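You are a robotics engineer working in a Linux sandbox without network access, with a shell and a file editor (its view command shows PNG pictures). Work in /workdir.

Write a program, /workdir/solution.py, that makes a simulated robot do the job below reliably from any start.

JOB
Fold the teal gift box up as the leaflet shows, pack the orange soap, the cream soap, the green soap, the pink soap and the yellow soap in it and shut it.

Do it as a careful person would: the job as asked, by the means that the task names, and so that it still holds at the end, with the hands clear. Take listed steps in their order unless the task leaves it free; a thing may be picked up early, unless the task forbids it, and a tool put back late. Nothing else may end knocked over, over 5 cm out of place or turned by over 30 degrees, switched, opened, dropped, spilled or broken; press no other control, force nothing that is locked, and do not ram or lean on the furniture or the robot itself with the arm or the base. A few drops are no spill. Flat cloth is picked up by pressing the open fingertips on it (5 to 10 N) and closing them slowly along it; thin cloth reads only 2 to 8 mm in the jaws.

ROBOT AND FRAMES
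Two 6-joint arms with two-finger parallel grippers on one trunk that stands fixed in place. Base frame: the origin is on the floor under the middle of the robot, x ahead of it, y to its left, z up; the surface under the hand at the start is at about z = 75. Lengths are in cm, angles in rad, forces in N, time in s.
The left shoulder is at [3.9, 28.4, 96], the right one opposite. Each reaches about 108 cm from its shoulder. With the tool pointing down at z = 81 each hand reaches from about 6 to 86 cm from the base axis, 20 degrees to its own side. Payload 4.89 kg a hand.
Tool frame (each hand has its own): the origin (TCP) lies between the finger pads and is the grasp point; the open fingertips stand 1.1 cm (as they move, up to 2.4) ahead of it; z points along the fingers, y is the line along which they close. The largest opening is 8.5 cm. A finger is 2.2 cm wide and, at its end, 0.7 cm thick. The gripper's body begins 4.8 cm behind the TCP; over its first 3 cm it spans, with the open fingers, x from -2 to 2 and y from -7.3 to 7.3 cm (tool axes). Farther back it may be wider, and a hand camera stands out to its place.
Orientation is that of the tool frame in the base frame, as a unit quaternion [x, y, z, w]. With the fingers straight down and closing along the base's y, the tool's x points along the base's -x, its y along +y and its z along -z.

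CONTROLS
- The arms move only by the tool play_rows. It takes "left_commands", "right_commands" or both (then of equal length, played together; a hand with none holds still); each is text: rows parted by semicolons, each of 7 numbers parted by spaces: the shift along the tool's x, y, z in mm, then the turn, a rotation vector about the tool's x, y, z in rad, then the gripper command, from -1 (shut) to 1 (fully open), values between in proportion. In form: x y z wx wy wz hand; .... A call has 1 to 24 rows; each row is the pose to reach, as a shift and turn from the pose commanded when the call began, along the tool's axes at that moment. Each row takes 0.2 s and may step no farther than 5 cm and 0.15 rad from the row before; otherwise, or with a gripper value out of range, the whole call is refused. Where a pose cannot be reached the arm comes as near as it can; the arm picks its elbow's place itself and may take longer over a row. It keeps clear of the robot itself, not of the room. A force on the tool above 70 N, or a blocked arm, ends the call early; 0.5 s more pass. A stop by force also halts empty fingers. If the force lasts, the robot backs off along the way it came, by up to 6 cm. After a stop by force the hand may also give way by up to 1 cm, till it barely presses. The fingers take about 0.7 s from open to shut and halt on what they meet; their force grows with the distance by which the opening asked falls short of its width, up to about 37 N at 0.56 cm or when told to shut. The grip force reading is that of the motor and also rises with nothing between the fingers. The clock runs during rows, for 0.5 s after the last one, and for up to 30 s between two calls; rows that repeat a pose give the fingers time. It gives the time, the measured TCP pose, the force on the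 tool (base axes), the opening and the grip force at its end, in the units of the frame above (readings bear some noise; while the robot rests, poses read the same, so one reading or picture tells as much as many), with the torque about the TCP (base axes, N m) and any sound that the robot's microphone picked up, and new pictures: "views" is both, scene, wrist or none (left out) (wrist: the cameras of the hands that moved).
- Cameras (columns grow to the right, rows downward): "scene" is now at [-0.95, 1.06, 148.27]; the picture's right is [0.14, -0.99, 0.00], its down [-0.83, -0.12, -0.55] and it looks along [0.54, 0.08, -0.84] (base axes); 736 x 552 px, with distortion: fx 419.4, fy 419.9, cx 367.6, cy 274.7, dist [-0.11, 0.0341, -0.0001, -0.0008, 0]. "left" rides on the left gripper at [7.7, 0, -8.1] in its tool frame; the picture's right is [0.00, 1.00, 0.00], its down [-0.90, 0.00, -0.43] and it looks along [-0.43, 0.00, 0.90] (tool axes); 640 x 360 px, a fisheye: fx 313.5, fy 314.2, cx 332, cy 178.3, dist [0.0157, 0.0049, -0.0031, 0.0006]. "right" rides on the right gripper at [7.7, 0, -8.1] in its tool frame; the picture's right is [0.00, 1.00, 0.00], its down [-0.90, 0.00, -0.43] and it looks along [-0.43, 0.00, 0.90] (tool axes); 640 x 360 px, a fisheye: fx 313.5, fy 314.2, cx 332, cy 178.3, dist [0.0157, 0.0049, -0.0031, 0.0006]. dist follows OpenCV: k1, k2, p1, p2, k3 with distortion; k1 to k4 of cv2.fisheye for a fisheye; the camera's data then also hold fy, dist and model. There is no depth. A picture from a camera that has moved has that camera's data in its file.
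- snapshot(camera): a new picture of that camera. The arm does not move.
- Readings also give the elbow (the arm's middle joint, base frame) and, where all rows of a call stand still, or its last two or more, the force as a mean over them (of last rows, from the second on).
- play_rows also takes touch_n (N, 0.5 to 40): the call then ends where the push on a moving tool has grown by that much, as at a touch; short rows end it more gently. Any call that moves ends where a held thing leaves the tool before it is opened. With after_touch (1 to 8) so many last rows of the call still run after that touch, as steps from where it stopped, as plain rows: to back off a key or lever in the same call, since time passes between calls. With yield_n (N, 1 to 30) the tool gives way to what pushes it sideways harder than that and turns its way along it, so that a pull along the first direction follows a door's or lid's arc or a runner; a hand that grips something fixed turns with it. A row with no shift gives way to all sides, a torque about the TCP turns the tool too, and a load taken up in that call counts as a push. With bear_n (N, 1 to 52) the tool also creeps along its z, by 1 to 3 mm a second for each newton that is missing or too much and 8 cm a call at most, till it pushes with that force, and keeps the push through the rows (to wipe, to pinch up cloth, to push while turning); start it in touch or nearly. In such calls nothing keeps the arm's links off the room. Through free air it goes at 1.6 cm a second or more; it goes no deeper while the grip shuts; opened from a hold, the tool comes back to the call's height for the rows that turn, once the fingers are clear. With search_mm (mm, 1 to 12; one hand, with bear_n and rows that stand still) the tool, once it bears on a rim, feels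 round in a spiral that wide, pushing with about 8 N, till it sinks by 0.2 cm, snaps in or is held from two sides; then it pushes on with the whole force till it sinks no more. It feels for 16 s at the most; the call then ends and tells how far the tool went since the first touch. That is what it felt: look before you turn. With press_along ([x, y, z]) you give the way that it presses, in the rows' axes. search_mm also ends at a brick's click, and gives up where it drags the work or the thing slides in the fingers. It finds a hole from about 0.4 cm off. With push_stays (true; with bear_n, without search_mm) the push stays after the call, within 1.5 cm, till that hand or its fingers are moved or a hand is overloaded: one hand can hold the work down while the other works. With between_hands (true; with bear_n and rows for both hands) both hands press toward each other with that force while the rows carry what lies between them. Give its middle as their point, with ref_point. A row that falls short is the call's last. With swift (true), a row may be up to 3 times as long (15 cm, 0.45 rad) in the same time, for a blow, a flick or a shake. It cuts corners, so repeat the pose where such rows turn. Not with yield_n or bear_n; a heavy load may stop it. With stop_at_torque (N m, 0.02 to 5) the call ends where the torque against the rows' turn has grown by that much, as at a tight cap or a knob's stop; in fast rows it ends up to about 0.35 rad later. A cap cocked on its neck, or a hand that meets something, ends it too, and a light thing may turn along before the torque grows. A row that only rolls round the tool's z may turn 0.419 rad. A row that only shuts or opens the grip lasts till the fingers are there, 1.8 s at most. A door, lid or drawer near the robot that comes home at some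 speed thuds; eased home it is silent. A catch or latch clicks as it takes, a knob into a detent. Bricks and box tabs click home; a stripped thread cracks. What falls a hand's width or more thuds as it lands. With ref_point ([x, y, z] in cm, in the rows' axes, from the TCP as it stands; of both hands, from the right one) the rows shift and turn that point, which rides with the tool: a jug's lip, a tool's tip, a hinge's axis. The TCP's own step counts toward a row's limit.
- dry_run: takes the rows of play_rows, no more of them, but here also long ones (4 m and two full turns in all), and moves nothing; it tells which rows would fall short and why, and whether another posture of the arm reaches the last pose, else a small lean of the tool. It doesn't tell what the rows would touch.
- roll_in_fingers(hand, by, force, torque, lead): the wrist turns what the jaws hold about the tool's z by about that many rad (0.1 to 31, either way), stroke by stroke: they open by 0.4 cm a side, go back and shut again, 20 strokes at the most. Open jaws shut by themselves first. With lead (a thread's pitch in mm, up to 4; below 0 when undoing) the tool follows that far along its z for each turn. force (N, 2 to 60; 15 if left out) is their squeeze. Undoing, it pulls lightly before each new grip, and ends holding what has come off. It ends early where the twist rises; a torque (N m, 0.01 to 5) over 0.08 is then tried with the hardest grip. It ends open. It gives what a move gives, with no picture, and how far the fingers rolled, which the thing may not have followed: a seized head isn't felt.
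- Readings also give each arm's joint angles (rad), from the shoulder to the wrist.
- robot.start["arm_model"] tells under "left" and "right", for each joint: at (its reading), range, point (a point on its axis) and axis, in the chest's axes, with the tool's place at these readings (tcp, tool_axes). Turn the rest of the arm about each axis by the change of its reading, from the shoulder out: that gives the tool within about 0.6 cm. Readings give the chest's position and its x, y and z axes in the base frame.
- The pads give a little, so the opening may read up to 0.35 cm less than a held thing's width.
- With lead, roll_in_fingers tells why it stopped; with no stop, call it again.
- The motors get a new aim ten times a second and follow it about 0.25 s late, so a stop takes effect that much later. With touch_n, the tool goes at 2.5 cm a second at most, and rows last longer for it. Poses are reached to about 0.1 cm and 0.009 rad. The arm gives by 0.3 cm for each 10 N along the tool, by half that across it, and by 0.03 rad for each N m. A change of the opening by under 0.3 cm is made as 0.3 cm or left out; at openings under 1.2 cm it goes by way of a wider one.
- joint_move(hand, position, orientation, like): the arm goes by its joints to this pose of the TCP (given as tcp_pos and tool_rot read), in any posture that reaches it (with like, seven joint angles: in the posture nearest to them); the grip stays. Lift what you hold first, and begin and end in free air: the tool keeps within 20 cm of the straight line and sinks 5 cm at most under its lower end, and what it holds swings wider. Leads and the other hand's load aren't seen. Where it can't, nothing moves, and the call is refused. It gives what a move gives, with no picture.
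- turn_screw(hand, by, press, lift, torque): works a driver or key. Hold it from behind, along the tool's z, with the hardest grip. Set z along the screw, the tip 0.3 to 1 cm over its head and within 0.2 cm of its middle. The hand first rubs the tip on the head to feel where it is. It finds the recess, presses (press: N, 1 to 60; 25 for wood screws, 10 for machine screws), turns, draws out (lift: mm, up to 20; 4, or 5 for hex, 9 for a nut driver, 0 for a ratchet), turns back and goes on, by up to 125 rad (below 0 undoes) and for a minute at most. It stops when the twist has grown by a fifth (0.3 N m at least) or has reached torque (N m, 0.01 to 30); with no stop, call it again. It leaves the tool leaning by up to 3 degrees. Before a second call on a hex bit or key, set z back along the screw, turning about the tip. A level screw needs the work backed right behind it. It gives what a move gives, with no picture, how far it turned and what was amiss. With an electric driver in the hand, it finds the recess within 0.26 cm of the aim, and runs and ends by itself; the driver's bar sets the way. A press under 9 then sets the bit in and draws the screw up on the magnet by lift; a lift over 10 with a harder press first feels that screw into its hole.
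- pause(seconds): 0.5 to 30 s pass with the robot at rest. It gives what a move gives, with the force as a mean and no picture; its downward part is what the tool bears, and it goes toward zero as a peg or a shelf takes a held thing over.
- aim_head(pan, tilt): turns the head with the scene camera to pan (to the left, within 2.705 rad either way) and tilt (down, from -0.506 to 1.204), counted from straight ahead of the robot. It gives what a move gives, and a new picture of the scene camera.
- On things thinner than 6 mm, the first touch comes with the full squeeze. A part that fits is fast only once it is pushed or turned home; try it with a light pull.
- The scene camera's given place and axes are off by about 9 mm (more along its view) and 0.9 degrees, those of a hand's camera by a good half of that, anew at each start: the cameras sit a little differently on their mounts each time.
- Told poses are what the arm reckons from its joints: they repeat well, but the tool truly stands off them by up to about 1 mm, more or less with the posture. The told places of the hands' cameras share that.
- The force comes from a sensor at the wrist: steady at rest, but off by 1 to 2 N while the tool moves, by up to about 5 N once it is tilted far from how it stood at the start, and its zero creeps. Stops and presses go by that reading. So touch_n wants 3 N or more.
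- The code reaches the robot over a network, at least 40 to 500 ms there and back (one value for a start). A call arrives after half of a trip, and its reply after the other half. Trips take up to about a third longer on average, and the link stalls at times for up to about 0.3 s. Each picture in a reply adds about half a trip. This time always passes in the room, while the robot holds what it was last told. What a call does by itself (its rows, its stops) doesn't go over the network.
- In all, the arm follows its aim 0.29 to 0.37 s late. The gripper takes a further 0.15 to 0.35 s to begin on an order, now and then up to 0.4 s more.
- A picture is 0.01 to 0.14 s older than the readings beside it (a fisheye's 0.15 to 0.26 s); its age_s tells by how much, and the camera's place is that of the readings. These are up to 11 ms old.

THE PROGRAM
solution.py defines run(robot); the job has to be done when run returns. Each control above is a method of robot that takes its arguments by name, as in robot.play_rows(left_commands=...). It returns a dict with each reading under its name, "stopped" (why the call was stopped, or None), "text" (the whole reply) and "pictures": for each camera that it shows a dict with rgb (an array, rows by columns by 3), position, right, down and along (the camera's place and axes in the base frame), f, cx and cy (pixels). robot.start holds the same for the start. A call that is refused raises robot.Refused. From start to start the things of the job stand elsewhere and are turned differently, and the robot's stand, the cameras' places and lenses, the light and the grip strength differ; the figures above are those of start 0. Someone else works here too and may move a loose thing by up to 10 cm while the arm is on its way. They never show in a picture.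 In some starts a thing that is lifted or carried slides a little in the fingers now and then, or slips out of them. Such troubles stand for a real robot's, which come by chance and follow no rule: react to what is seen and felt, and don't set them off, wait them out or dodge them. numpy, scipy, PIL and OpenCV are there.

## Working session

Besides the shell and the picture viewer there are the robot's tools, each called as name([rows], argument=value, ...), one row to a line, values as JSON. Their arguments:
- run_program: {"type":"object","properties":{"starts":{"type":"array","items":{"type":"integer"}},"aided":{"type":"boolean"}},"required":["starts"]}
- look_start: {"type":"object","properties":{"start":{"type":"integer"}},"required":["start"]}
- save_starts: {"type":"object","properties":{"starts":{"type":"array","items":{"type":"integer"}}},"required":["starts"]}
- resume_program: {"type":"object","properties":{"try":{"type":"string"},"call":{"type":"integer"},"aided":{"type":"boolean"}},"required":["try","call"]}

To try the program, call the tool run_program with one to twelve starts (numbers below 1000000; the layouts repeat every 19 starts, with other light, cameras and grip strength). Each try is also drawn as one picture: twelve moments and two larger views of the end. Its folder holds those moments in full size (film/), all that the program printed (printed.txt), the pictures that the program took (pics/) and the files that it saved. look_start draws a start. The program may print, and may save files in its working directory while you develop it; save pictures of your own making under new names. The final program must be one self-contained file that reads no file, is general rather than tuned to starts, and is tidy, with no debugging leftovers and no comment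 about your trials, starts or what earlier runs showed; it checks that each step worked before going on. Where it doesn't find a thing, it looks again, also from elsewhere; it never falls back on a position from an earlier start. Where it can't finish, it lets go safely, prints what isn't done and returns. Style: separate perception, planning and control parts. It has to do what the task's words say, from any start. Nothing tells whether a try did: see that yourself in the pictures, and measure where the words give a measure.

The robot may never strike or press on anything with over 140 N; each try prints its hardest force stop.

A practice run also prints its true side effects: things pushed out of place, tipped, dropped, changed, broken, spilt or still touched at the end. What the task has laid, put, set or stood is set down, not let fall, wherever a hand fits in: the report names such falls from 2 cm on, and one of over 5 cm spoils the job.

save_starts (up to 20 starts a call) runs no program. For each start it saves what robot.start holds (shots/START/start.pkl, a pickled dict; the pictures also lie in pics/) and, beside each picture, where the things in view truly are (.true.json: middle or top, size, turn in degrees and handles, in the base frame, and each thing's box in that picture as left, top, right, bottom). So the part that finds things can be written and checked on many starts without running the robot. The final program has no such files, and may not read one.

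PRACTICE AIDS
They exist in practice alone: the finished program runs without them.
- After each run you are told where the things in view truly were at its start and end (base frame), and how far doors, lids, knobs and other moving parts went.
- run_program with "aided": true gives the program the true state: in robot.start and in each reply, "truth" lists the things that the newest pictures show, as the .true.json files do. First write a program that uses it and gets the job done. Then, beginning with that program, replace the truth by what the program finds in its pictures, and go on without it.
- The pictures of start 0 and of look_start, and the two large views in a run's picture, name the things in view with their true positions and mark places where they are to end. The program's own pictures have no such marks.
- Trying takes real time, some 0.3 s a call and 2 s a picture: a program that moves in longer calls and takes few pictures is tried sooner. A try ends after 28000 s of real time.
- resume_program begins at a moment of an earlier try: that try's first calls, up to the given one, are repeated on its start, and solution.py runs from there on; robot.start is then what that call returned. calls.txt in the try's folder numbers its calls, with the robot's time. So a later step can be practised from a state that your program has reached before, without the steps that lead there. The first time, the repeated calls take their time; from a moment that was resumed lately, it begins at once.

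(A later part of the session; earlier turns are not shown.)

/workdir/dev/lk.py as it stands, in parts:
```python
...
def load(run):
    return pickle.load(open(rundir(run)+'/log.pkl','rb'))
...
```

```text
truly, at the end (base frame, cm): teal gift box middle [50.4, 18.3, 75.2], turned -95.0 degrees; orange soap middle [56.4, -4.2, 76.8], turned 179.0 degrees; teal gift box inside top [50.5, 18.3, 75.3], turned -95.0 degrees; cream soap middle [46.2, -7.5, 76.8], turned 172.0 degrees; green soap middle [55.9, -12.2, 76.8], turned 174.0 degrees; pink soap middle [45.7, -15.5, 76.8], turned -179.0 degrees; yellow soap middle [55.4, -20.1, 76.8], turned 177.0 degrees; teal gift box inner wall middle [40.4, 19.2, 81.5], turned to 48.5 degrees (shut 90.0, open 0.0); teal gift box wall top middle [39.2, 19.3, 79.2], turned to 23.4 degrees (shut 90.0, open 0.0); teal gift box front wall middle [40.7, 19.1, 77.0], turned to 51.5 degrees (shut 90.0, open 0.0); teal gift box right front ear middle [41.7, 11.1, 77.7], turned to 87.4 degrees (shut 90.0, open 0.0); teal gift box left front ear middle [43.1, 26.8, 77.7], turned to 86.7 degrees (shut 90.0, open 0.0); teal gift box left side middle [51.3, 29.0, 77.6], turned to 87.8 degrees (shut 90.0, open 0.0); teal gift box right side middle [49.4, 7.5, 77.6], turned to 87.0 degrees (shut 90.0, open 0.0); teal gift box right back ear middle [57.4, 9.5, 77.7], turned to 90.5 degrees (shut 90.0, open 0.0); teal gift box left back ear middle [58.8, 25.6, 77.6], turned to 91.7 degrees (shut 90.0, open 0.0)
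truly, parts that move: teal gift box lid turns from 90 (shut) to 0 (open) degrees: 0 at the start, 0 to 0 on the way, -0 at the end; teal gift box lid flap turns from 90 (shut) to 0 (open) degrees: 0 at the start, 0 to 0 on the way, 0 at the end; teal gift box right lid wing turns from 90 (shut) to 0 (open) degrees: 0 at the start, 0 to 0 on the way, 0 at the end; clothes peg jaw turns from 0 (shut) to 18 (open) degrees: -0 at the start, -0 to -0 on the way, -0 at the end; clothes peg jaw turns from 0 (shut) to 18 (open) degrees: -0 at the start, -0 to -0 on the way, -0 at the end; teal gift box left lid wing turns from 90 (shut) to 0 (open) degrees: 0 at the start, 0 to 0.1 on the way, 0.1 at the end; teal gift box left back ear turns from 90 (shut) to 0 (open) degrees: 0 at the start, -27.9 to 154.4 on the way, 91.7 at the end; teal gift box back wall turns from 90 (shut) to 0 (open) degrees: -0 at the start, -0 to 0.2 on the way, -0 at the end
 
real 2461 s 21:50:57 {'play_rows': 2095, 'aim_head': 6, 'snapshot': 92, 'pause': 232}

start 32: the program ran to its end; ended at 958 s after 382 calls; force stops 0; side effects: none; picture: runs/057_start32/film.png
truly, at the start (base frame, cm): teal gift box middle [41.7, 23.3, 75.1], turned -104.0 degrees; orange soap middle [58.7, -10.3, 76.8], turned -180.0 degrees; teal gift box inside top [41.9, 23.3, 75.3], turned -104.0 degrees; cream soap middle [48.5, -13.8, 76.8], turned 173.0 degrees; green soap middle [58.3, -18.3, 76.8], turned 175.0 degrees; pink soap middle [48.1, -21.8, 76.8], turned -178.0 degrees; yellow soap middle [57.9, -26.3, 76.8], turned 178.0 degrees; clothes peg middle [63.2, -42.8, 86.0], turned -89.0 degrees; clothes peg jaw middle [62.1, -42.8, 86.0], turned to -0.0 degrees (shut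 0.0, open 18.0); clothes peg middle [59.3, -42.9, 86.0], turned -91.0 degrees; clothes peg jaw middle [58.3, -43.0, 86.0], turned to -0.0 degrees (shut 0.0, open 18.0); clothes peg middle [54.9, -42.9, 86.0], turned -92.0 degrees; clothes peg jaw middle [53.8, -42.9, 86.0], turned to -0.0 degrees (shut 0.0, open 18.0); clothes peg middle [51.1, -42.9, 86.0], turned -89.0 degrees; clothes peg jaw middle [50.0, -42.9, 86.0], turned to -0.0 degrees (shut 0.0, open 18.0); teal gift box lid middle [61.7, 18.2, 75.1], turned to 0.0 degrees (shut 90.0, open 0.0)
truly, at the end (base frame, cm): teal gift box inside top [45.9, 24.2, 75.3], turned -111.0 degrees; teal gift box right lid wing middle [42.3, 14.6, 77.8], turned to 87.8 degrees (shut 90.0, open 0.0); teal gift box right side middle [41.9, 14.3, 77.6], turned to 89.5 degrees (shut 90.0, open 0.0); teal gift box left side middle [49.5, 34.3, 77.6], turned to 89.5 degrees (shut 90.0, open 0.0); teal gift box left lid wing middle [49.6, 33.8, 77.8], turned to 87.8 degrees (shut 90.0, open 0.0); teal gift box wall top middle [38.4, 27.1, 80.0], turned to 83.3 degrees (shut 90.0, open 0.0); teal gift box lid middle [46.2, 24.1, 79.6], turned to 92.0 degrees (shut 90.0, open 0.0); teal gift box inner wall middle [38.7, 27.0, 77.7], turned to 95.8 degrees (shut 90.0, open 0.0); teal gift box front wall middle [38.1, 27.2, 77.6], turned to 89.4 degrees (shut 90.0, open 0.0); teal gift box back wall middle [53.3, 21.4, 77.6], turned to 90.5 degrees (shut 90.0, open 0.0); gift box leaflet middle [66.3, 63.7, 88.3], turned -84.0 degrees; soap board middle [53.3, -18.1, 75.4], turned 177.0 degrees
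truly, parts that move: clothes peg jaw turns from 0 (shut) to 18 (open) degrees: -0 at the start, -0 to -0 on the way, -0 at the end; clothes peg jaw turns from 0 (shut) to 18 (open) degrees: -0 at the start, -0 to -0 on the way, -0 at the end; clothes peg jaw turns from 0 (shut) to 18 (open) degrees: -0 at the start, -0 to -0 on the way, -0 at the end; clothes peg jaw turns from 0 (shut) to 18 (open) degrees: -0 at the start, -0 to -0 on the way, -0 at the end; teal gift box lid turns from 90 (shut) to 0 (open) degrees: 0 at the start, -3 to 92 on the way, 92 at the end; teal gift box back wall turns from 90 (shut) to 0 (open) degrees: -0 at the start, -0.6 to 90.6 on the way, 90.5 at the end; clothes peg jaw turns from 0 (shut) to 18 (open) degrees: -0 at the start, -0 to -0 on the way, -0 at the end; clothes peg jaw turns from 0 (shut) to 18 (open) degrees: -0 at the start, -0 to -0 on the way, -0 at the end
 
real 3403 s 22:04:58 {'play_rows': 2685, 'aim_head': 11, 'snapshot': 234, 'pause': 378}

start 34: the program ran to its end; ended at 918 s after 397 calls; force stops 0; side effects: none; picture: runs/057_start34/film.png
truly, at the start (base frame, cm): teal gift box middle [45.1, 22.2, 75.1], turned -104.0 degrees; orange soap middle [60.0, -5.3, 76.8], turned 161.0 degrees; teal gift box inside top [45.3, 22.2, 75.3], turned -104.0 degrees; cream soap middle [49.2, -5.2, 76.8], turned 154.0 degrees; green soap middle [56.9, -12.7, 76.8], turned 156.0 degrees; pink soap middle [46.2, -12.6, 76.8], turned 163.0 degrees; yellow soap middle [53.9, -20.1, 76.8], turned 159.0 degrees; clothes peg jaw middle [53.8, -42.9, 86.0], turned to -0.0 degrees (shut 0.0, open 18.0); clothes peg middle [54.9, -42.9, 86.0], turned -92.0 degrees; clothes peg middle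 [51.1, -42.9, 86.0], turned -89.0 degrees; clothes peg jaw middle [58.3, -43.0, 86.0], turned to -0.0 degrees (shut 0.0, open 18.0); clothes peg jaw middle [50.0, -42.9, 86.0], turned to -0.0 degrees (shut 0.0, open 18.0); clothes peg middle [59.3, -42.9, 86.0], turned -91.0 degrees; clothes peg jaw middle [62.1, -42.8, 86.0], turned to -0.0 degrees (shut 0.0, open 18.0); clothes peg middle [63.2, -42.8, 86.0], turned -89.0 degrees; teal gift box back wall middle [55.4, 19.6, 75.1], turned to -0.0 degrees (shut 90.0, open 0.0)
truly, at the end (base frame, cm): teal gift box inside top [43.2, 24.3, 75.3], turned -100.0 degrees; teal gift box right lid wing middle [41.6, 14.1, 77.8], turned to 87.7 degrees (shut 90.0, open 0.0); teal gift box right side middle [41.3, 13.8, 77.6], turned to 89.4 degrees (shut 90.0, open 0.0); teal gift box left side middle [44.8, 34.8, 77.6], turned to 89.5 degrees (shut 90.0, open 0.0); teal gift box left lid wing middle [45.0, 34.4, 77.8], turned to 87.7 degrees (shut 90.0, open 0.0); teal gift box wall top middle [35.3, 25.6, 80.0], turned to 84.0 degrees (shut 90.0, open 0.0); teal gift box lid middle [43.5, 24.2, 79.6], turned to 92.0 degrees (shut 90.0, open 0.0); teal gift box inner wall middle [35.7, 25.5, 77.7], turned to 95.1 degrees (shut 90.0, open 0.0); teal gift box front wall middle [35.0, 25.7, 77.6], turned to 89.4 degrees (shut 90.0, open 0.0); teal gift box lid flap middle [36.0, 25.5, 77.3], turned to 88.3 degrees (shut 90.0, open 0.0); teal gift box back wall middle [51.1, 22.9, 77.6], turned to 90.5 degrees (shut 90.0, open 0.0); soap board middle [52.3, -10.8, 75.4], turned 158.0 degrees; gift box leaflet middle [71.7, 60.9, 88.3], turned -97.0 degrees
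truly, parts that move: clothes peg jaw turns from 0 (shut) to 18 (open) degrees: -0 at the start, -0 to -0 on the way, -0 at the end; clothes peg jaw turns from 0 (shut) to 18 (open) degrees: -0 at the start, -0 to -0 on the way, -0 at the end; clothes peg jaw turns from 0 (shut) to 18 (open) degrees: -0 at the start, -0 to -0 on the way, -0 at the end; clothes peg jaw turns from 0 (shut) to 18 (open) degrees: -0 at the start, -0 to -0 on the way, -0 at the end; teal gift box back wall turns from 90 (shut) to 0 (open) degrees: -0 at the start, -0.8 to 90.6 on the way, 90.5 at the end; clothes peg jaw turns from 0 (shut) to 18 (open) degrees: -0 at the start, -0 to -0 on the way, -0 at the end; clothes peg jaw turns from 0 (shut) to 18 (open) degrees: -0 at the start, -0 to -0 on the way, -0 at the end; teal gift box right side turns from 90 (shut) to 0 (open) degrees: 0 at the start, 0 to 145.1 on the way, 89.4 at the end
 
real 3302 s 22:04:51 {'play_rows': 2589, 'aim_head': 7, 'snapshot': 208, 'pause': 400}

start 35: the program ran to its end; ended at 919 s after 398 calls; force stops 0; side effects: none; picture: runs/057_start35/film.png
truly, at the start (base frame, cm): teal gift box middle [34.9, 16.6, 75.1], turned -91.0 degrees; orange soap middle [56.6, -9.6, 76.8], turned 157.0 degrees; teal gift box inside top [35.1, 16.6, 75.3], turned -91.0 degrees; cream soap middle [45.8, -8.8, 76.8], turned 150.0 degrees; green soap middle [53.1, -16.8, 76.8], turned 152.0 degrees; pink soap middle [42.4, -16.0, 76.8], turned 159.0 degrees; yellow soap middle [49.6, -24.0, 76.8], turned 155.0 degrees; clothes peg middle [58.2, -42.8, 86.0], turned -89.0 degrees; clothes peg jaw middle [57.1, -42.8, 86.0], turned to -0.0 degrees (shut 0.0, open 18.0); clothes peg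 middle [54.3, -42.9, 86.0], turned -91.0 degrees; clothes peg jaw middle [53.3, -43.0, 86.0], turned to -0.0 degrees (shut 0.0, open 18.0); clothes peg middle [49.9, -42.9, 86.0], turned -92.0 degrees; teal gift box lid flap middle [65.1, 16.1, 75.1], turned to 0.0 degrees (shut 90.0, open 0.0); clothes peg jaw middle [48.8, -42.9, 86.0], turned to -0.0 degrees (shut 0.0, open 18.0); teal gift box left lid wing middle [56.0, 28.3, 75.1], turned to 0.0 degrees (shut 90.0, open 0.0); teal gift box lid middle [55.5, 16.2, 75.1], turned to 0.0 degrees (shut 90.0, open 0.0)
truly, at the end (base frame, cm): teal gift box inside top [44.0, 22.8, 75.3], turned -104.0 degrees; teal gift box right lid wing middle [41.5, 12.8, 77.8], turned to 87.8 degrees (shut 90.0, open 0.0); teal gift box right side middle [41.2, 12.5, 77.6], turned to 89.5 degrees (shut 90.0, open 0.0); teal gift box left side middle [46.5, 33.2, 77.6], turned to 89.4 degrees (shut 90.0, open 0.0); teal gift box left lid wing middle [46.6, 32.8, 77.8], turned to 87.7 degrees (shut 90.0, open 0.0); teal gift box wall top middle [36.2, 24.8, 80.0], turned to 81.5 degrees (shut 90.0, open 0.0); teal gift box lid middle [44.3, 22.7, 79.6], turned to 92.1 degrees (shut 90.0, open 0.0); teal gift box inner wall middle [36.6, 24.7, 77.7], turned to 97.5 degrees (shut 90.0, open 0.0); teal gift box front wall middle [35.9, 24.9, 77.6], turned to 89.5 degrees (shut 90.0, open 0.0); teal gift box back wall middle [51.7, 20.8, 77.6], turned to 90.4 degrees (shut 90.0, open 0.0); soap board middle [48.6, -14.6, 75.4], turned 154.0 degrees; gift box leaflet middle [68.0, 63.7, 88.3], turned -84.0 degrees
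truly, parts that move: clothes peg jaw turns from 0 (shut) to 18 (open) degrees: -0 at the start, -0 to -0 on the way, -0 at the end; clothes peg jaw turns from 0 (shut) to 18 (open) degrees: -0 at the start, -0 to -0 on the way, -0 at the end; teal gift box lid flap turns from 90 (shut) to 0 (open) degrees: 0 at the start, 0 to 141.9 on the way, 88.2 at the end; clothes peg jaw turns from 0 (shut) to 18 (open) degrees: -0 at the start, -0 to -0 on the way, -0 at the end; teal gift box left lid wing turns from 90 (shut) to 0 (open) degrees: 0 at the start, 0 to 91.2 on the way, 87.7 at the end; teal gift box lid turns from 90 (shut) to 0 (open) degrees: 0 at the start, -3 to 92.1 on the way, 92.1 at the end; teal gift box back wall turns from 90 (shut) to 0 (open) degrees: -0 at the start, -0.6 to 90.5 on the way, 90.4 at the end; teal gift box left back ear turns from 90 (shut) to 0 (open) degrees: 0 at the start, -27.9 to 151.1 on the way, 90 at the end
 
real 3415 s 22:05:03 {'play_rows': 2719, 'aim_head': 11, 'snapshot': 209, 'pause': 377}

start 36: the program ran to its end; ended at 588 s after 211 calls; force stops 1, the hardest at 72 N; side effects: none; picture: runs/057_start36/film.png
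truly, at the start (base frame, cm): teal gift box middle [40.3, 21.0, 75.1], turned -92.0 degrees; orange soap middle [43.5, -5.3, 76.8], turned -113.0 degrees; teal gift box inside top [40.5, 21.0, 75.3], turned -92.0 degrees; cream soap middle [42.7, -16.1, 76.8], turned -120.0 degrees; green soap middle [50.7, -8.9, 76.8], turned -118.0 degrees; pink soap middle [49.9, -19.6, 76.8], turned -111.0 degrees; yellow soap middle [57.9, -12.4, 76.8], turned -115.0 degrees; teal gift box lid middle [60.9, 20.4, 75.1], turned to 0.0 degrees (shut 90.0, open 0.0); teal gift box back wall middle [50.9, 20.7, 75.1], turned to -0.0 degrees (shut 90.0, open 0.0); teal gift box left lid wing middle [61.6, 32.4, 75.1], turned to 0.0 degrees (shut 90.0, open 0.0); teal gift box right lid wing middle [60.9, 8.3, 75.1], turned to 0.0 degrees (shut 90.0, open 0.0); teal gift box lid flap middle [70.5, 20.0, 75.1], turned to 0.0 degrees (shut 90.0, open 0.0); teal gift box left back ear middle [51.3, 33.7, 75.1], turned to 0.0 degrees (shut 90.0, open 0.0); teal gift box right back ear middle [50.4, 7.6, 75.1], turned to 0.0 degrees (shut 90.0, open 0.0); soap board middle [48.5, -13.3, 75.4], turned -116.0 degrees; teal gift box left side middle [40.7, 34.1, 75.1], turned to 0.0 degrees (shut 90.0, open 0.0)
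truly, at the end (base frame, cm): teal gift box middle [50.8, 15.1, 75.2], turned -91.0 degrees; orange soap middle [43.5, -5.3, 76.8], turned -113.0 degrees; teal gift box inside top [51.0, 15.1, 75.3], turned -91.0 degrees; cream soap middle [42.7, -16.1, 76.8], turned -120.0 degrees; green soap middle [50.7, -8.9, 76.8], turned -118.0 degrees; pink soap middle [49.9, -19.6, 76.8], turned -111.0 degrees; yellow soap middle [57.9, -12.4, 76.8], turned -115.0 degrees; teal gift box inner wall middle [38.3, 15.3, 79.6], turned to 26.1 degrees (shut 90.0, open 0.0); teal gift box right front ear middle [42.7, 7.4, 77.7], turned to 86.7 degrees (shut 90.0, open 0.0); teal gift box left side middle [51.0, 25.8, 77.6], turned to 87.9 degrees (shut 90.0, open 0.0); teal gift box wall top middle [38.0, 15.3, 76.9], turned to 56.3 degrees (shut 90.0, open 0.0); teal gift box left front ear middle [42.5, 23.1, 77.7], turned to 78.1 degrees (shut 90.0, open 0.0); teal gift box front wall middle [40.4, 15.2, 75.9], turned to 17.5 degrees (shut 90.0, open 0.0); teal gift box left back ear middle [58.8, 23.0, 77.6], turned to 89.4 degrees (shut 90.0, open 0.0); teal gift box right side middle [50.7, 4.3, 77.6], turned to 87.7 degrees (shut 90.0, open 0.0); teal gift box right back ear middle [58.4, 6.9, 77.7], turned to 92.2 degrees (shut 90.0, open 0.0)
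truly, parts that move: teal gift box lid turns from 90 (shut) to 0 (open) degrees: 0 at the start, 0 to 0 on the way, -0 at the end; teal gift box back wall turns from 90 (shut) to 0 (open) degrees: -0 at the start, -0 to -0 on the way, -0 at the end; teal gift box left lid wing turns from 90 (shut) to 0 (open) degrees: 0 at the start, 0 to 0 on the way, 0 at the end; teal gift box right lid wing turns from 90 (shut) to 0 (open) degrees: 0 at the start, 0 to 0.2 on the way, 0.2 at the end; teal gift box lid flap turns from 90 (shut) to 0 (open) degrees: 0 at the start, 0 to 0 on the way, 0 at the end; teal gift box left back ear turns from 90 (shut) to 0 (open) degrees: 0 at the start, -27.9 to 150.3 on the way, 89.4 at the end; teal gift box right back ear turns from 90 (shut) to 0 (open) degrees: 0 at the start, -27.9 to 155 on the way, 92.2 at the end; teal gift box left side turns from 90 (shut) to 0 (open) degrees: 0 at the start, 0 to 146.5 on the way, 87.9 at the end
 
real 2300 s 21:46:33 {'play_rows': 1849, 'aim_head': 11, 'snapshot': 118, 'pause': 281}

start 37: the program ran to its end; ended at 619 s after 216 calls; force stops 0; side effects: none; picture: runs/057_start37/film.png
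truly, at the start (base frame, cm): teal gift box middle [38.7, 21.8, 75.1], turned -92.0 degrees; orange soap middle [50.4, -22.7, 76.8], turned 44.0 degrees; teal gift box inside top [38.9, 21.8, 75.3], turned -92.0 degrees; cream soap middle [55.3, -13.1, 76.8], turned 37.0 degrees; green soap middle [45.1, -16.7, 76.8], turned 39.0 degrees; pink soap middle [50.0, -7.1, 76.8], turned 46.0 degrees; yellow soap middle [39.9, -10.7, 76.8], turned 42.0 degrees; teal gift box lid flap middle [68.9, 20.9, 75.1], turned to 0.0 degrees (shut 90.0, open 0.0); teal gift box lid middle [59.3, 21.2, 75.1], turned to 0.0 degrees (shut 90.0, open 0.0); teal gift box left lid wing middle [60.0, 33.2, 75.1], turned to 0.0 degrees (shut 90.0, open 0.0); soap board middle [48.9, -13.4, 75.4], turned 41.0 degrees; teal gift box right lid wing middle [59.2, 9.1, 75.1], turned to 0.0 degrees (shut 90.0, open 0.0); teal gift box back wall middle [49.3, 21.5, 75.1], turned to -0.0 degrees (shut 90.0, open 0.0); clothes peg jaw middle [53.3, -48.0, 86.0], turned to -0.0 degrees (shut 0.0, open 18.0); clothes peg middle [54.3, -47.9, 86.0], turned -91.0 degrees; clothes peg middle [49.9, -47.9, 86.0], turned -92.0 degrees
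truly, at the end (base frame, cm): teal gift box middle [47.9, 15.0, 75.2], turned -75.0 degrees; orange soap middle [50.4, -23.3, 76.8], turned 44.0 degrees; teal gift box inside top [48.1, 15.1, 75.3], turned -75.0 degrees; cream soap middle [55.4, -13.7, 76.8], turned 37.0 degrees; green soap middle [45.2, -17.2, 76.8], turned 39.0 degrees; pink soap middle [50.1, -7.7, 76.8], turned 46.0 degrees; yellow soap middle [40.0, -11.2, 76.8], turned 42.0 degrees; teal gift box inner wall middle [39.0, 12.6, 81.0], turned to 34.7 degrees (shut 90.0, open 0.0); teal gift box wall top middle [37.1, 12.1, 79.1], turned to 56.2 degrees (shut 90.0, open 0.0); teal gift box front wall middle [38.5, 12.5, 77.0], turned to 49.4 degrees (shut 90.0, open 0.0); teal gift box right front ear middle [42.3, 5.4, 77.7], turned to 87.7 degrees (shut 90.0, open 0.0); teal gift box left front ear middle [38.3, 20.5, 77.7], turned to 87.6 degrees (shut 90.0, open 0.0); teal gift box left back ear middle [53.5, 24.8, 77.6], turned to 89.5 degrees (shut 90.0, open 0.0); teal gift box left side middle [45.2, 25.4, 77.6], turned to 87.9 degrees (shut 90.0, open 0.0); teal gift box right side middle [50.7, 4.6, 77.6], turned to 87.5 degrees (shut 90.0, open 0.0); teal gift box right back ear middle [57.4, 9.2, 77.7], turned to 93.1 degrees (shut 90.0, open 0.0)
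truly, parts that move: teal gift box lid flap turns from 90 (shut) to 0 (open) degrees: 0 at the start, 0 to 0 on the way, 0 at the end; teal gift box lid turns from 90 (shut) to 0 (open) degrees: 0 at the start, 0 to 0 on the way, -0 at the end; teal gift box left lid wing turns from 90 (shut) to 0 (open) degrees: 0 at the start, 0 to 0 on the way, 0 at the end; teal gift box right lid wing turns from 90 (shut) to 0 (open) degrees: 0 at the start, 0 to 0 on the way, 0 at the end; teal gift box back wall turns from 90 (shut) to 0 (open) degrees: -0 at the start, -0.1 to 5.9 on the way, 0 at the end; clothes peg jaw turns from 0 (shut) to 18 (open) degrees: -0 at the start, -0 to -0 on the way, -0 at the end; teal gift box left back ear turns from 90 (shut) to 0 (open) degrees: 0 at the start, -27.9 to 150.8 on the way, 89.5 at the end; teal gift box left side turns from 90 (shut) to 0 (open) degrees: 0 at the start, 0 to 146.5 on the way, 87.9 at the end
 
real 2455 s 21:49:10 {'play_rows': 1973, 'aim_head': 11, 'snapshot': 133, 'pause': 294}
```

```bash
cd /workdir; for s in 19 25 30 36 37; do echo "== $s"; sed -n '/roll_front/,$p' runs/057_start$s/trace.txt | cut -c1-170; done; cat dev/fl.py dev/st.py dev/lg.py
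```

```text
== 19
[112] roll_front t=328
[112]   slide 1 (43 19 -99) (51 15 -90)
[115]   look sup 0.74 err 0.02 -0.07 1.0
[121]   look sup 0.77 err -0.05 -0.06 0.4 RS=87(89)
[128]   look sup 0.57 err -0.16 -0.10 0.5
[143]   STOP stopped in row 6 (right hand): the held thing left the tool; the commanded pose 
[144]   STOP stopped in row 8 (right hand): the held thing left the tool; the commanded pose 
[147] !! Trying again: stopped in row 6 (right hand): the held thing left the tool; the commanded pose is now the measured one
[151]   look sup 0.40 err 0.02 0.07 0.8 IW=23(0) LS=88(88) LF=87(94) WT=54(0) LB=91(96) FW=52(90)
[151] roll_front t=436
[157]   look sup 0.44 err -0.11 0.14 0.8 LB=91(96) IW=23(0) LF=87(93) WT=54(0) FW=52(87)
[165]   STOP stopped in row 3 (right hand): the force on the tool passed its limit at 73 N (t
[169] !! Trying again: stopped in row 3 (right hand): the force on the tool passed its limit at 73 N (the readings are from after the stop); the commanded pose is now the
[173]   look sup 0.40 err 0.08 0.09 0.8 IW=23(0) LF=87(95) LB=91(96) WT=56(0) FW=52(90)
[173] roll_front t=502
[179]   look sup 0.45 err -0.06 0.17 0.7 LB=91(96) IW=23(0) LF=87(96) WT=56(0) FW=52(88)
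[187]   STOP stopped in row 3 (right hand): the force on the tool passed its limit at 76 N (t
[191] !! Stopped, as stopped in row 3 (right hand): the force on the tool passed its limit at 76 N (the readings are from after the stop); the commanded pose is now the m
== 25
[113] roll_front t=305
[119]   look sup 0.74 err 0.06 0.03 -0.2
[132]   STOP stopped in row 21 (right hand): the held thing left the tool; the commanded pose
[136] !! Trying again: stopped in row 21 (right hand): the held thing left the tool; the commanded pose is now the measured one
[140]   look sup 0.56 err 0.15 0.03 0.0 IW=46(0) WT=20(0) FW=52(72)
[140] roll_front t=374
[146]   look sup 0.53 err 0.14 -0.18 -0.0 IW=46(0) WT=20(0) FW=52(72)
[152]   STOP stopped in row 24 (right hand): the held thing left the tool; the commanded pose
[156] !! Trying again: stopped in row 24 (right hand): the held thing left the tool; the commanded pose is now the measured one
[160]   look sup 0.52 err 0.04 0.04 -0.2 RS=87(88) LS=88(88) IW=48(0) WT=20(0) FW=52(72)
[160] roll_front t=432
[166]   look sup 0.49 err 0.03 -0.09 -0.2 IW=48(0) WT=20(0) FW=52(72)
[188]   STOP stopped in row 8 (right hand): the held thing left the tool; the commanded pose 
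[192] !! Stopped, as stopped in row 8 (right hand): the held thing left the tool; the commanded pose is now the measured one. Not done: lock the front wall, raise the bac
== 30
[109] roll_front t=296
[116]   look sup 0.69 err -0.02 -0.12 0.4
[129]   STOP stopped in row 24 (right hand): the held thing left the tool; the commanded pose
[133] !! Trying again: stopped in row 24 (right hand): the held thing left the tool; the commanded pose is now the measured one
[137]   look sup 0.50 err 0.02 -0.13 0.4 RS=85(86) IW=48(14) WT=24(14) FW=52(72)
[137] roll_front t=370
[144]   look sup 0.54 err -0.15 -0.15 0.5 IW=48(14) WT=24(14) FW=52(72)
[166]   STOP stopped in row 1 (right hand): the held thing left the tool; the commanded pose 
[170] !! Trying again: stopped in row 1 (right hand): the held thing left the tool; the commanded pose is now the measured one
[174]   look sup 0.48 err 0.12 -0.06 0.4 IW=48(3) LS=88(88) WT=23(3) FW=49(69)
[174] roll_front t=501
[181]   look sup 0.47 err 0.02 -0.04 0.4 IW=48(3) WT=23(3) FW=49(67)
[203]   STOP stopped in row 8 (right hand): the held thing left the tool; the commanded pose 
[207] !! Stopped, as stopped in row 8 (right hand): the held thing left the tool; the commanded pose is now the measured one. Not done: lock the front wall, raise the bac
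== 36
[113] roll_front t=319
[113]   slide -1 (45 15 -91) (51 15 -90)
[116]   look sup 0.76 err -0.10 0.04 -0.4
[122]   look sup 0.75 err -0.01 0.05 -0.7 LS=88(89)
[129]   look sup 0.78 err 0.13 -0.18 -0.8
[143]   STOP stopped in row 3 (right hand): the held thing left the tool; the commanded pose 
[144]   STOP stopped in row 8 (right hand): the held thing left the tool; the commanded pose 
[147] !! Trying again: stopped in row 3 (right hand): the held thing left the tool; the commanded pose is now the measured one
[151]   look sup 0.51 err -0.08 -0.08 -0.3 RS=88(88) IW=26(0) WT=54(0) FW=52(92)
[151] roll_front t=422
[158]   look sup 0.49 err 0.13 -0.11 0.0 IW=26(0) WT=54(0) FW=52(90)
[166]   STOP stopped in row 3 (right hand): the force on the tool passed its limit at 72 N (t
[170] !! Trying again: stopped in row 3 (right hand): the force on the tool passed its limit at 72 N (the readings are from after the stop); the commanded pose is now the
[174]   look sup 0.52 err 0.05 -0.00 0.0 IW=26(0) WT=57(0) FW=52(92)
[174] roll_front t=487
[181]   look sup 0.44 err 0.17 -0.12 0.0 IW=26(0) WT=57(0) FW=52(91)
[207]   look sup 0.60 err 0.14 -0.09 -0.1 IW=26(95) WT=56(80) FW=18(27) LF=78(89)
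[211] !! Stopped, as the front wall is not locked. Not done: lock the front wall, raise the back wall, fold the wings, fold the flap, stand the lid up, pack the soaps, sh
== 37
[113] roll_front t=331
[113]   slide -1 (43 12 -80) (48 15 -75)
[116]   look sup 0.79 err -0.11 0.09 -0.8
[122]   look sup 0.74 err -0.03 0.05 -0.3 LS=88(89)
[128]   look sup 0.74 err 0.07 -0.26 -0.4
[143]   STOP stopped in row 15 (right hand): the held thing left the tool; the commanded pose
[144]   STOP stopped in row 7 (right hand): the held thing left the tool; the commanded pose 
[145]   STOP stopped in row 5 (right hand): the held thing left the tool; the commanded pose 
[147] !! Trying again: stopped in row 15 (right hand): the held thing left the tool; the commanded pose is now the measured one
[151]   look sup 0.45 err -0.08 -0.13 -0.5 IW=35(0) WT=56(0) FW=52(74)
[151] roll_front t=444
[158]   look sup 0.45 err 0.02 -0.30 -0.6 IW=35(0) WT=56(0) FW=52(73)
[184]   look sup 0.59 err 0.05 -0.26 -0.5 IW=31(97) WT=50(83) FW=17(26)
[188] !! Trying again: the front wall is not locked
[192]   look sup 0.59 err -0.07 -0.03 -0.5 IW=31(90) WT=50(88)
[192] roll_front t=554
[192]   slide -1 (47 15 -76) (48 15 -75)
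[195]   look sup 0.72 err -0.10 -0.02 -0.4 IW=31(92) WT=50(88)
[201]   look sup 0.70 err -0.13 -0.00 -0.6 IW=31(93) WT=50(87)
[207]   look sup 0.66 err 0.03 -0.11 -0.7 IW=31(93)
[212]   STOP stopped in row 4 (right hand): the held thing left the tool; the commanded pose 
[216] !! Stopped, as stopped in row 4 (right hand): the held thing left the tool; the commanded pose is now the measured one. Not done: lock the front wall, raise the bac
import pickle,sys,numpy as np,re
from lk import *
for run in sys.argv[1:]:
    d=load(run); tr=open(rundir(run)+'/trace.txt').read().split('\n')
    i=[k for k,l in enumerate(tr) if 'roll_front' in l][0]; n=int(re.match(r'\[(\d+)',tr[i]).group(1))
    # find pause 3 after
    m=next(j for j in range(n,len(d['log'])) if d['log'][j][0]=='pause' and d['log'][j][1]['seconds']==3)
    tp,ta=truth_at(d,0,m)
    print(run,[l[:45] for l in tr[i:i+8] if 'look' in l and int(re.match(r'\[(\d+)',l).group(1))<m][-1], {shim.SH[k]:round(a) for k,a in ta.items() if abs(a)>3})
    for j in range(m-5,m+4):
        nm,k,r=d['log'][j]; p=tp.local(r['right_tcp_pos']); f=np.array(r['right_ft_force'])@tp.R
        print('  ',j+1,'u %.2f v %.2f z %.2f'%tuple(p),'w %.2f g %.0f'%(r['right_opening'],r['right_grip_force']),'F %.1f %.1f %.1f'%tuple(f),r.get('heard') or '',*['%s=%.0f'%(shim.SH[k],shim.truth_of([r])[1].get(k,-99)) for k in('front wall','wall top','inner wall','left front ear','right front ear','right side','floor')])
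"""st.py run a b panels...: tool in the true box frame, with true angles"""
from lk import *
run,a,b=sys.argv[1],int(sys.argv[2]),int(sys.argv[3]); INV={v:k for k,v in shim.SH.items()}
d=load(run)
for j in range(a-1,min(b,len(d['log']))):
    nm,k,r=d['log'][j]
    if not isinstance(r,dict): print(j+1,nm,r); continue
    if nm=='snapshot': print(j+1,'snap',k['camera']); continue
    tp,ta=truth_at(d,0,j+1); txt=''
    for h in('left','right'):
        if h+'_commands' in k:
            R=Rotation.from_quat(r[h+'_tool_rot']).as_matrix(); w=r[h+'_opening']
            p=tp.local(np.array(r[h+'_tcp_pos'])+R[:,2]*fingertip_lead(min(w,8.5))); txt+=' %s[%d] tip %.2f %.2f %.2f w%.2f'%(h[0],k[h+'_commands'].count(';')+1,*p,w)
    print(j+1,txt or nm,'FL %.0f %.0f %.0f FR %.0f %.0f %.0f'%(*(np.array(r['left_ft_force'])@tp.R),*(np.array(r['right_ft_force'])@tp.R)),'box %.1f %.1f %.0f'%(tp.x,tp.y,tp.yaw),*['%s=%.0f'%(n,ta[INV[n]]) for n in sys.argv[4:]],(r['stopped'] or '')[:40],r.get('heard') or '')
import pickle,sys,numpy as np
d=pickle.load(open(f'/workdir/runs/{sys.argv[1]}/log.pkl','rb')); a,b=int(sys.argv[2]),int(sys.argv[3])
for i,(n,k,r) in enumerate(d['log'][a-1:b],a):
    if n=='snapshot' or not isinstance(r,dict): print(i,n,k); continue
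    hs=[h for h in('left','right') if h+'_commands' in k]
    print(i,n[:4],'t%.1f'%r['time'],*['%s[%d] %s w%.2f'%(h[0],k[h+'_commands'].count(';')+1,r[h+'_tcp_pos'],r[h+'_opening']) for h in hs],'FL',r['left_ft_force'],'FR',r['right_ft_force'],(r['stopped'] or '')[:60],r.get('heard') or '')
```

```bash
cd /workdir; for s in 21 27 28 29 32 34 35; do echo "== $s"; grep -E "!!|STOP|heard|search|lay_flat|FAILED|roll_front|raise_back|shut" runs/057_start$s/trace.txt | cut -c1-150; done
```

```text
== 21
[8]   STOP stopped in row 8 (left hand): the force on the tool changed by as much as was as
[118] roll_front t=316
[148]   STOP stopped in row 15 (right hand): the held thing left the tool; the commanded pose
[150]   STOP stopped in row 4 (right hand): the held thing left the tool; the commanded pose 
[152] !! Trying again: stopped in row 15 (right hand): the held thing left the tool; the commanded pose is now the measured one
[156] roll_front t=418
[193] !! Trying again: the front wall is not locked
[197] roll_front t=517
[214]   heard click, click
[220] raise_back t=585
[366]   STOP stopped in row 8 (right hand): the force on the tool changed by as much as was a
[384]   STOP stopped in row 8 (right hand): the force on the tool changed by as much as was a
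[403]   STOP stopped in row 8 (right hand): the force on the tool changed by as much as was a
[421]   STOP stopped in row 8 (right hand): the force on the tool changed by as much as was a
[440]   STOP stopped in row 8 (right hand): the force on the tool changed by as much as was a
[445] shut t=1046
[471] !! The box is folded, packed and shut.
== 27
[8]   STOP stopped in row 8 (left hand): the force on the tool changed by as much as was as
[123] roll_front t=362
[145]   STOP stopped in row 24 (right hand): the held thing left the tool; the commanded pose
[149] !! Trying again: stopped in row 24 (right hand): the held thing left the tool; the commanded pose is now the measured one
[153] roll_front t=450
[190] !! Trying again: the front wall is not locked
[194] roll_front t=562
[215]   heard click, click
[220] raise_back t=644
[346]   STOP stopped in row 8 (right hand): the force on the tool changed by as much as was a
[364]   STOP stopped in row 9 (right hand): the force on the tool changed by as much as was a
[383]   STOP stopped in row 8 (right hand): the force on the tool changed by as much as was a
[400]   STOP stopped in row 9 (right hand): the force on the tool changed by as much as was a
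[417]   STOP stopped in row 9 (right hand): the force on the tool changed by as much as was a
[422] shut t=1125
[448] !! The box is folded, packed and shut.
== 28
[8]   STOP stopped in row 8 (left hand): the force on the tool changed by as much as was as
[113] roll_front t=363
[149]   heard click, click
[154] raise_back t=501
[283]   STOP stopped in row 8 (right hand): the force on the tool changed by as much as was a
[288] search cream t=888
[301]   STOP stopped in row 9 (right hand): the force on the tool changed by as much as was a
[316]   STOP stopped in row 8 (right hand): the force on the tool changed by as much as was a
[335]   STOP stopped in row 9 (right hand): the force on the tool changed by as much as was a
[353]   STOP stopped in row 9 (right hand): the force on the tool changed by as much as was a
[358] shut t=1037
[384] !! The box is folded, packed and shut.
== 29
[7]   STOP stopped in row 8 (left hand): the force on the tool changed by as much as was as
[134] roll_front t=350
[169]   heard click, click
[174] raise_back t=459
[331]   STOP stopped in row 8 (right hand): the force on the tool changed by as much as was a
[345]   STOP stopped in row 4 (right hand): the held thing left the tool; the commanded pose 
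[345] !! Trying again: stopped in row 4 (right hand): the held thing left the tool; the commanded pose is now the measured one
[358]   STOP stopped in row 8 (right hand): the force on the tool changed by as much as was a
[377]   STOP stopped in row 8 (right hand): the force on the tool changed by as much as was a
[396]   STOP stopped in row 8 (right hand): the force on the tool changed by as much as was a
[412]   STOP stopped in row 5 (right hand): the held thing left the tool; the commanded pose 
[412] !! Trying again: stopped in row 5 (right hand): the held thing left the tool; the commanded pose is now the measured one
[418]   STOP stopped in row 5 (right hand): the force on the tool changed by as much as was a
[424]   STOP stopped in row 8 (right hand): the force on the tool changed by as much as was a
[429] shut t=981
[455] !! The box is folded, packed and shut.
== 32
[8]   STOP stopped in row 8 (left hand): the force on the tool changed by as much as was as
[112] roll_front t=319
[141]   heard click, click
[146] raise_back t=411
[281]   STOP stopped in row 9 (right hand): the force on the tool changed by as much as was a
[298]   STOP stopped in row 8 (right hand): the force on the tool changed by as much as was a
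[315]   STOP stopped in row 9 (right hand): the force on the tool changed by as much as was a
[332]   STOP stopped in row 8 (right hand): the force on the tool changed by as much as was a
[351]   STOP stopped in row 9 (right hand): the force on the tool changed by as much as was a
[356] shut t=880
[382] !! The box is folded, packed and shut.
== 34
[8]   STOP stopped in row 8 (left hand): the force on the tool changed by as much as was as
[114] roll_front t=302
[144]   heard click, click
[149] raise_back t=392
[296]   STOP stopped in row 8 (right hand): the force on the tool changed by as much as was a
[313]   STOP stopped in row 9 (right hand): the force on the tool changed by as much as was a
[330]   STOP stopped in row 8 (right hand): the force on the tool changed by as much as was a
[347]   STOP stopped in row 8 (right hand): the force on the tool changed by as much as was a
[366]   STOP stopped in row 8 (right hand): the force on the tool changed by as much as was a
[371] shut t=844
[397] !! The box is folded, packed and shut.
== 35
[8]   STOP stopped in row 7 (left hand): the force on the tool changed by as much as was as
[113] roll_front t=300
[142]   heard click, click
[147] raise_back t=388
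[297]   STOP stopped in row 8 (right hand): the force on the tool changed by as much as was a
[314]   STOP stopped in row 9 (right hand): the force on the tool changed by as much as was a
[331]   STOP stopped in row 8 (right hand): the force on the tool changed by as much as was a
[348]   STOP stopped in row 8 (right hand): the force on the tool changed by as much as was a
[367]   STOP stopped in row 8 (right hand): the force on the tool changed by as much as was a
[372] shut t=845
[398] !! The box is folded, packed and shut.
```

```bash
cd /workdir/dev; for x in "19 138 146" "25 129 134" "30 126 131" "36 139 146" "37 138 146" "21 143 151" "27 141 147"; do set -- $x; echo "== $1"; python3 st.py 057_start$1 $2 $3 FW WT IW | cut -c1-190; done; python3 - <<'E'
from lk import *
d=load('057_start19'); print(d['log'][142][2]['text'][:900])
E
```

```text
== 19
138  r[10] tip 0.06 -17.94 1.72 w0.00 FL 0 5 36 FR -0 -1 -0 box 51.0 14.9 -90 FW=25 WT=2 IW=13  
139  r[11] tip -0.01 -9.57 7.49 w0.00 FL 0 5 35 FR 1 -2 -1 box 51.0 14.9 -90 FW=77 WT=6 IW=19  
140  r[24] tip 0.00 -6.82 6.17 w4.28 FL -0 5 35 FR -1 1 4 box 50.9 14.9 -90 FW=90 WT=40 IW=33  
141  r[6] tip -0.03 -7.13 6.04 w4.81 FL 0 5 35 FR -0 1 4 box 50.9 14.9 -90 FW=90 WT=40 IW=33  
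142  r[24] tip -0.03 -6.72 3.01 w3.31 FL 0 5 36 FR -1 1 4 box 50.9 14.9 -90 FW=89 WT=93 IW=36  
143  r[6] tip -0.05 -7.02 2.61 w2.65 FL 0 0 3 FR 0 0 1 box 50.9 14.9 -90 FW=88 WT=97 IW=47 stopped in row 6 (right hand): the held  
144  r[8] tip -0.01 -7.32 6.58 w2.48 FL 0 1 1 FR 0 -0 -0 box 51.1 14.9 -90 FW=69 WT=67 IW=26 stopped in row 8 (right hand): the held  
145  r[7] tip 0.02 -7.34 25.61 w2.48 FL 0 1 1 FR 0 0 -1 box 51.1 14.9 -90 FW=52 WT=54 IW=23  
146  l[8] tip -4.09 3.69 4.40 w0.00 FL 0 1 0 FR 0 0 -1 box 51.1 14.9 -90 FW=52 WT=54 IW=23  
== 25
129  r[11] tip 0.05 -9.30 7.55 w0.00 FL 0 4 33 FR -2 -2 0 box 49.2 16.3 -80 FW=77 WT=10 IW=18  
130  r[24] tip 0.05 -6.72 6.12 w4.20 FL -0 4 33 FR 0 -1 4 box 49.2 16.3 -80 FW=93 WT=39 IW=30  
131  r[6] tip 0.03 -7.08 6.03 w4.81 FL -0 4 33 FR -1 -1 4 box 49.2 16.3 -80 FW=92 WT=40 IW=31  
132  r[24] tip 0.09 -6.62 3.75 w3.23 FL -2 -2 5 FR -1 -2 4 box 49.3 16.4 -80 FW=91 WT=33 IW=90 stopped in row 21 (right hand): the held 
133  r[7] tip 0.09 -6.97 7.52 w3.15 FL -1 0 3 FR -0 -1 0 box 49.4 16.4 -80 FW=61 WT=20 IW=51  
134  r[7] tip 0.15 -6.90 25.48 w3.15 FL -1 -0 4 FR -1 -1 0 box 49.4 16.4 -80 FW=52 WT=20 IW=46  
== 30
126  r[11] tip 0.07 -9.38 7.45 w0.00 FL -1 4 33 FR -0 -0 1 box 49.4 18.0 -90 FW=78 WT=10 IW=16  
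127  r[24] tip -0.10 -6.65 6.10 w4.20 FL -1 4 33 FR -1 2 5 box 49.3 17.9 -90 FW=91 WT=43 IW=29  
128  r[6] tip -0.11 -6.98 5.97 w4.85 FL -1 4 33 FR -1 2 5 box 49.3 17.9 -90 FW=91 WT=44 IW=29  
129  r[24] tip -0.11 -6.57 3.07 w3.32 FL -0 -1 2 FR -1 -1 2 box 49.3 17.9 -90 FW=91 WT=42 IW=89 stopped in row 24 (right hand): the held 
130  r[8] tip -0.15 -7.15 7.04 w3.25 FL 0 -1 3 FR 0 -0 1 box 49.6 17.9 -90 FW=59 WT=24 IW=52  
131  r[7] tip -0.12 -7.08 25.66 w3.20 FL -0 -1 4 FR -0 1 0 box 49.6 17.9 -90 FW=52 WT=24 IW=48  
== 36
139  r[11] tip 0.02 -9.43 7.52 w0.00 FL -1 4 36 FR -1 -1 -1 box 50.8 15.0 -90 FW=77 WT=11 IW=16  
140  r[24] tip 0.02 -6.76 6.11 w4.20 FL -1 4 36 FR -0 2 4 box 50.8 15.0 -90 FW=90 WT=44 IW=28  
141  r[6] tip 0.04 -7.11 6.07 w4.84 FL -1 4 36 FR -1 1 4 box 50.8 15.0 -90 FW=90 WT=44 IW=28  
142  r[24] tip 0.02 -6.75 3.04 w3.28 FL -1 4 37 FR -1 1 5 box 50.8 15.0 -90 FW=90 WT=96 IW=30  
143  r[6] tip 0.01 -7.28 2.62 w2.48 FL -1 -2 7 FR 1 1 1 box 50.8 15.0 -90 FW=88 WT=96 IW=50 stopped in row 3 (right hand): the held  
144  r[8] tip 0.13 -7.49 5.70 w2.48 FL -1 1 2 FR 1 0 2 box 50.9 15.0 -91 FW=68 WT=71 IW=32 stopped in row 8 (right hand): the held  
145  r[7] tip 0.14 -7.51 25.53 w2.48 FL -1 1 1 FR -0 0 0 box 50.9 15.0 -91 FW=52 WT=54 IW=26  
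146  l[8] tip -4.02 3.83 4.45 w0.00 FL -1 1 1 FR -0 0 1 box 50.9 15.0 -91 FW=52 WT=54 IW=26  
== 37
138  r[11] tip 0.04 -9.37 7.53 w0.00 FL 2 6 34 FR -0 -3 1 box 47.8 15.0 -75 FW=78 WT=10 IW=15  
139  r[24] tip 0.03 -6.74 6.17 w4.20 FL 1 6 34 FR -0 1 5 box 47.8 15.0 -75 FW=90 WT=46 IW=26  
140  r[6] tip 0.04 -7.10 6.06 w4.85 FL 1 6 34 FR 1 0 4 box 47.8 15.0 -75 FW=90 WT=46 IW=26  
141  r[24] tip 0.04 -6.67 3.11 w3.33 FL 1 6 34 FR 1 -1 7 box 47.8 15.0 -75 FW=89 WT=97 IW=28  
142  r[6] tip 0.09 -7.09 2.39 w2.65 FL 1 6 34 FR 1 0 5 box 47.8 15.0 -75 FW=89 WT=96 IW=50  
143  r[24] tip 0.03 -7.13 0.93 w2.40 FL 1 1 3 FR -0 -1 2 box 47.8 15.0 -75 FW=89 WT=95 IW=65 stopped in row 15 (right hand): the held 
144  r[7] tip 0.10 -6.98 4.79 w2.12 FL 1 3 2 FR 0 -0 0 box 47.6 15.0 -75 FW=88 WT=90 IW=55 stopped in row 7 (right hand): the held  
145  r[8] tip -0.00 -6.92 16.11 w1.95 FL 0 2 0 FR 0 -0 1 box 47.6 14.9 -75 FW=52 WT=56 IW=35 stopped in row 5 (right hand): the held  
146  l[8] tip -4.10 4.17 4.86 w0.00 FL 1 2 -0 FR 0 -0 1 box 47.6 14.9 -75 FW=52 WT=56 IW=35  
== 21
143  r[11] tip 0.09 -9.36 7.54 w0.00 FL -0 4 34 FR -1 -2 0 box 49.4 16.4 -75 FW=76 WT=11 IW=18  
144  r[24] tip 0.13 -6.71 6.17 w4.28 FL -0 4 34 FR -1 1 4 box 49.4 16.4 -75 FW=90 WT=42 IW=30  
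145  r[6] tip 0.12 -7.03 6.07 w4.79 FL -0 4 34 FR -1 0 4 box 49.4 16.4 -75 FW=90 WT=43 IW=30  
146  r[24] tip 0.09 -6.77 2.97 w3.23 FL -0 4 34 FR -0 -1 3 box 49.4 16.4 -75 FW=89 WT=96 IW=33  
147  r[6] tip 0.07 -7.15 2.58 w2.45 FL -0 4 34 FR 1 -4 8 box 49.4 16.4 -75 FW=90 WT=97 IW=48  
148  r[24] tip 0.07 -7.19 0.89 w2.41 FL -0 -1 4 FR -1 -1 -0 box 49.4 16.4 -75 FW=89 WT=94 IW=66 stopped in row 15 (right hand): the held 
149  r[7] tip 0.12 -7.17 4.86 w1.97 FL 0 2 5 FR 0 -5 0 box 49.3 16.4 -75 FW=90 WT=77 IW=44  
150  r[8] tip 0.07 -7.10 12.81 w2.04 FL 0 -0 2 FR -0 -0 0 box 49.3 16.4 -75 FW=52 WT=56 IW=34 stopped in row 4 (right hand): the held  
151  l[8] tip -4.02 4.10 4.45 w0.00 FL 0 -0 0 FR -0 -0 0 box 49.3 16.4 -75 FW=52 WT=56 IW=34  
== 27
141  r[24] tip 0.04 -6.67 6.12 w4.21 FL 1 5 33 FR -1 0 4 box 49.4 14.9 -95 FW=91 WT=39 IW=33  
142  r[6] tip 0.04 -7.05 5.95 w4.84 FL 1 4 33 FR -2 1 3 box 49.4 14.9 -95 FW=91 WT=40 IW=34  
143  r[24] tip 0.00 -6.67 3.09 w3.16 FL 0 4 33 FR -1 -1 8 box 49.4 14.9 -95 FW=91 WT=40 IW=92  
144  r[6] tip 0.02 -7.00 2.52 w2.61 FL 0 4 33 FR -1 -3 7 box 49.4 14.9 -95 FW=90 WT=41 IW=106  
145  r[24] tip 0.08 -7.45 0.75 w1.71 FL -0 -1 4 FR -1 -0 0 box 49.4 14.9 -95 FW=90 WT=48 IW=121 stopped in row 24 (right hand): the held 
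146  r[7] tip 0.04 -7.28 4.71 w2.09 FL 0 -1 8 FR 0 -2 -2 box 49.1 14.9 -95 FW=87 WT=34 IW=106  
147  r[8] tip 0.01 -7.19 25.64 w2.00 FL -0 -0 4 FR -1 -1 -0 box 49.1 14.9 -95 FW=52 WT=24 IW=69  
time: 417.2
left_tcp_pos: [54.42, 18.55, 77.89]
left_tool_rot: [0.909, 0.38, -0.153, 0.07]
left_ft_force: [0.2, 0.0, 3.1]
left_mean force: [5.12, -0.14, 35.25]
left_moment: [0.09, 0.15, -0.08]
left_opening: 0.0
left_grip_force: 30.1
left_joint angles: [0.077, 0.503, 0.0, 1.955, 2.243, 1.307, -2.302]
left_elbow: [26.41, 39.71, 133.19]
right_tcp_pos: [43.85, 14.94, 79.97]
right_tool_rot: [0.709, -0.705, 0.003, -0.005]
right_ft_force: [0.2, -0.2, 1.3]
right_mean force: [-0.42, -0.47, 7.16]
right_moment: [0.04, -0.04, -0.02]
right_opening: 2.65
right_grip_force: 3.5
right_joint angles: [0.789, 0.677, 0.0, 1.585, 2.272, 1.574, -0.789]
right_elbow: [24.3, -22.61, 129.1]
right joints allow a turn about the tool's z of: [3.84, -2.269]
chest position: [-0.02, -0.01, 95.99]
chest axes: [[1.0, -0.0001, 0.0001], [0.0001, 1.0, 0.0001], [-0.0001, -0.0001, 1.0]]
head pan, tilt: [0.201, 1.0]
stopped in 
```

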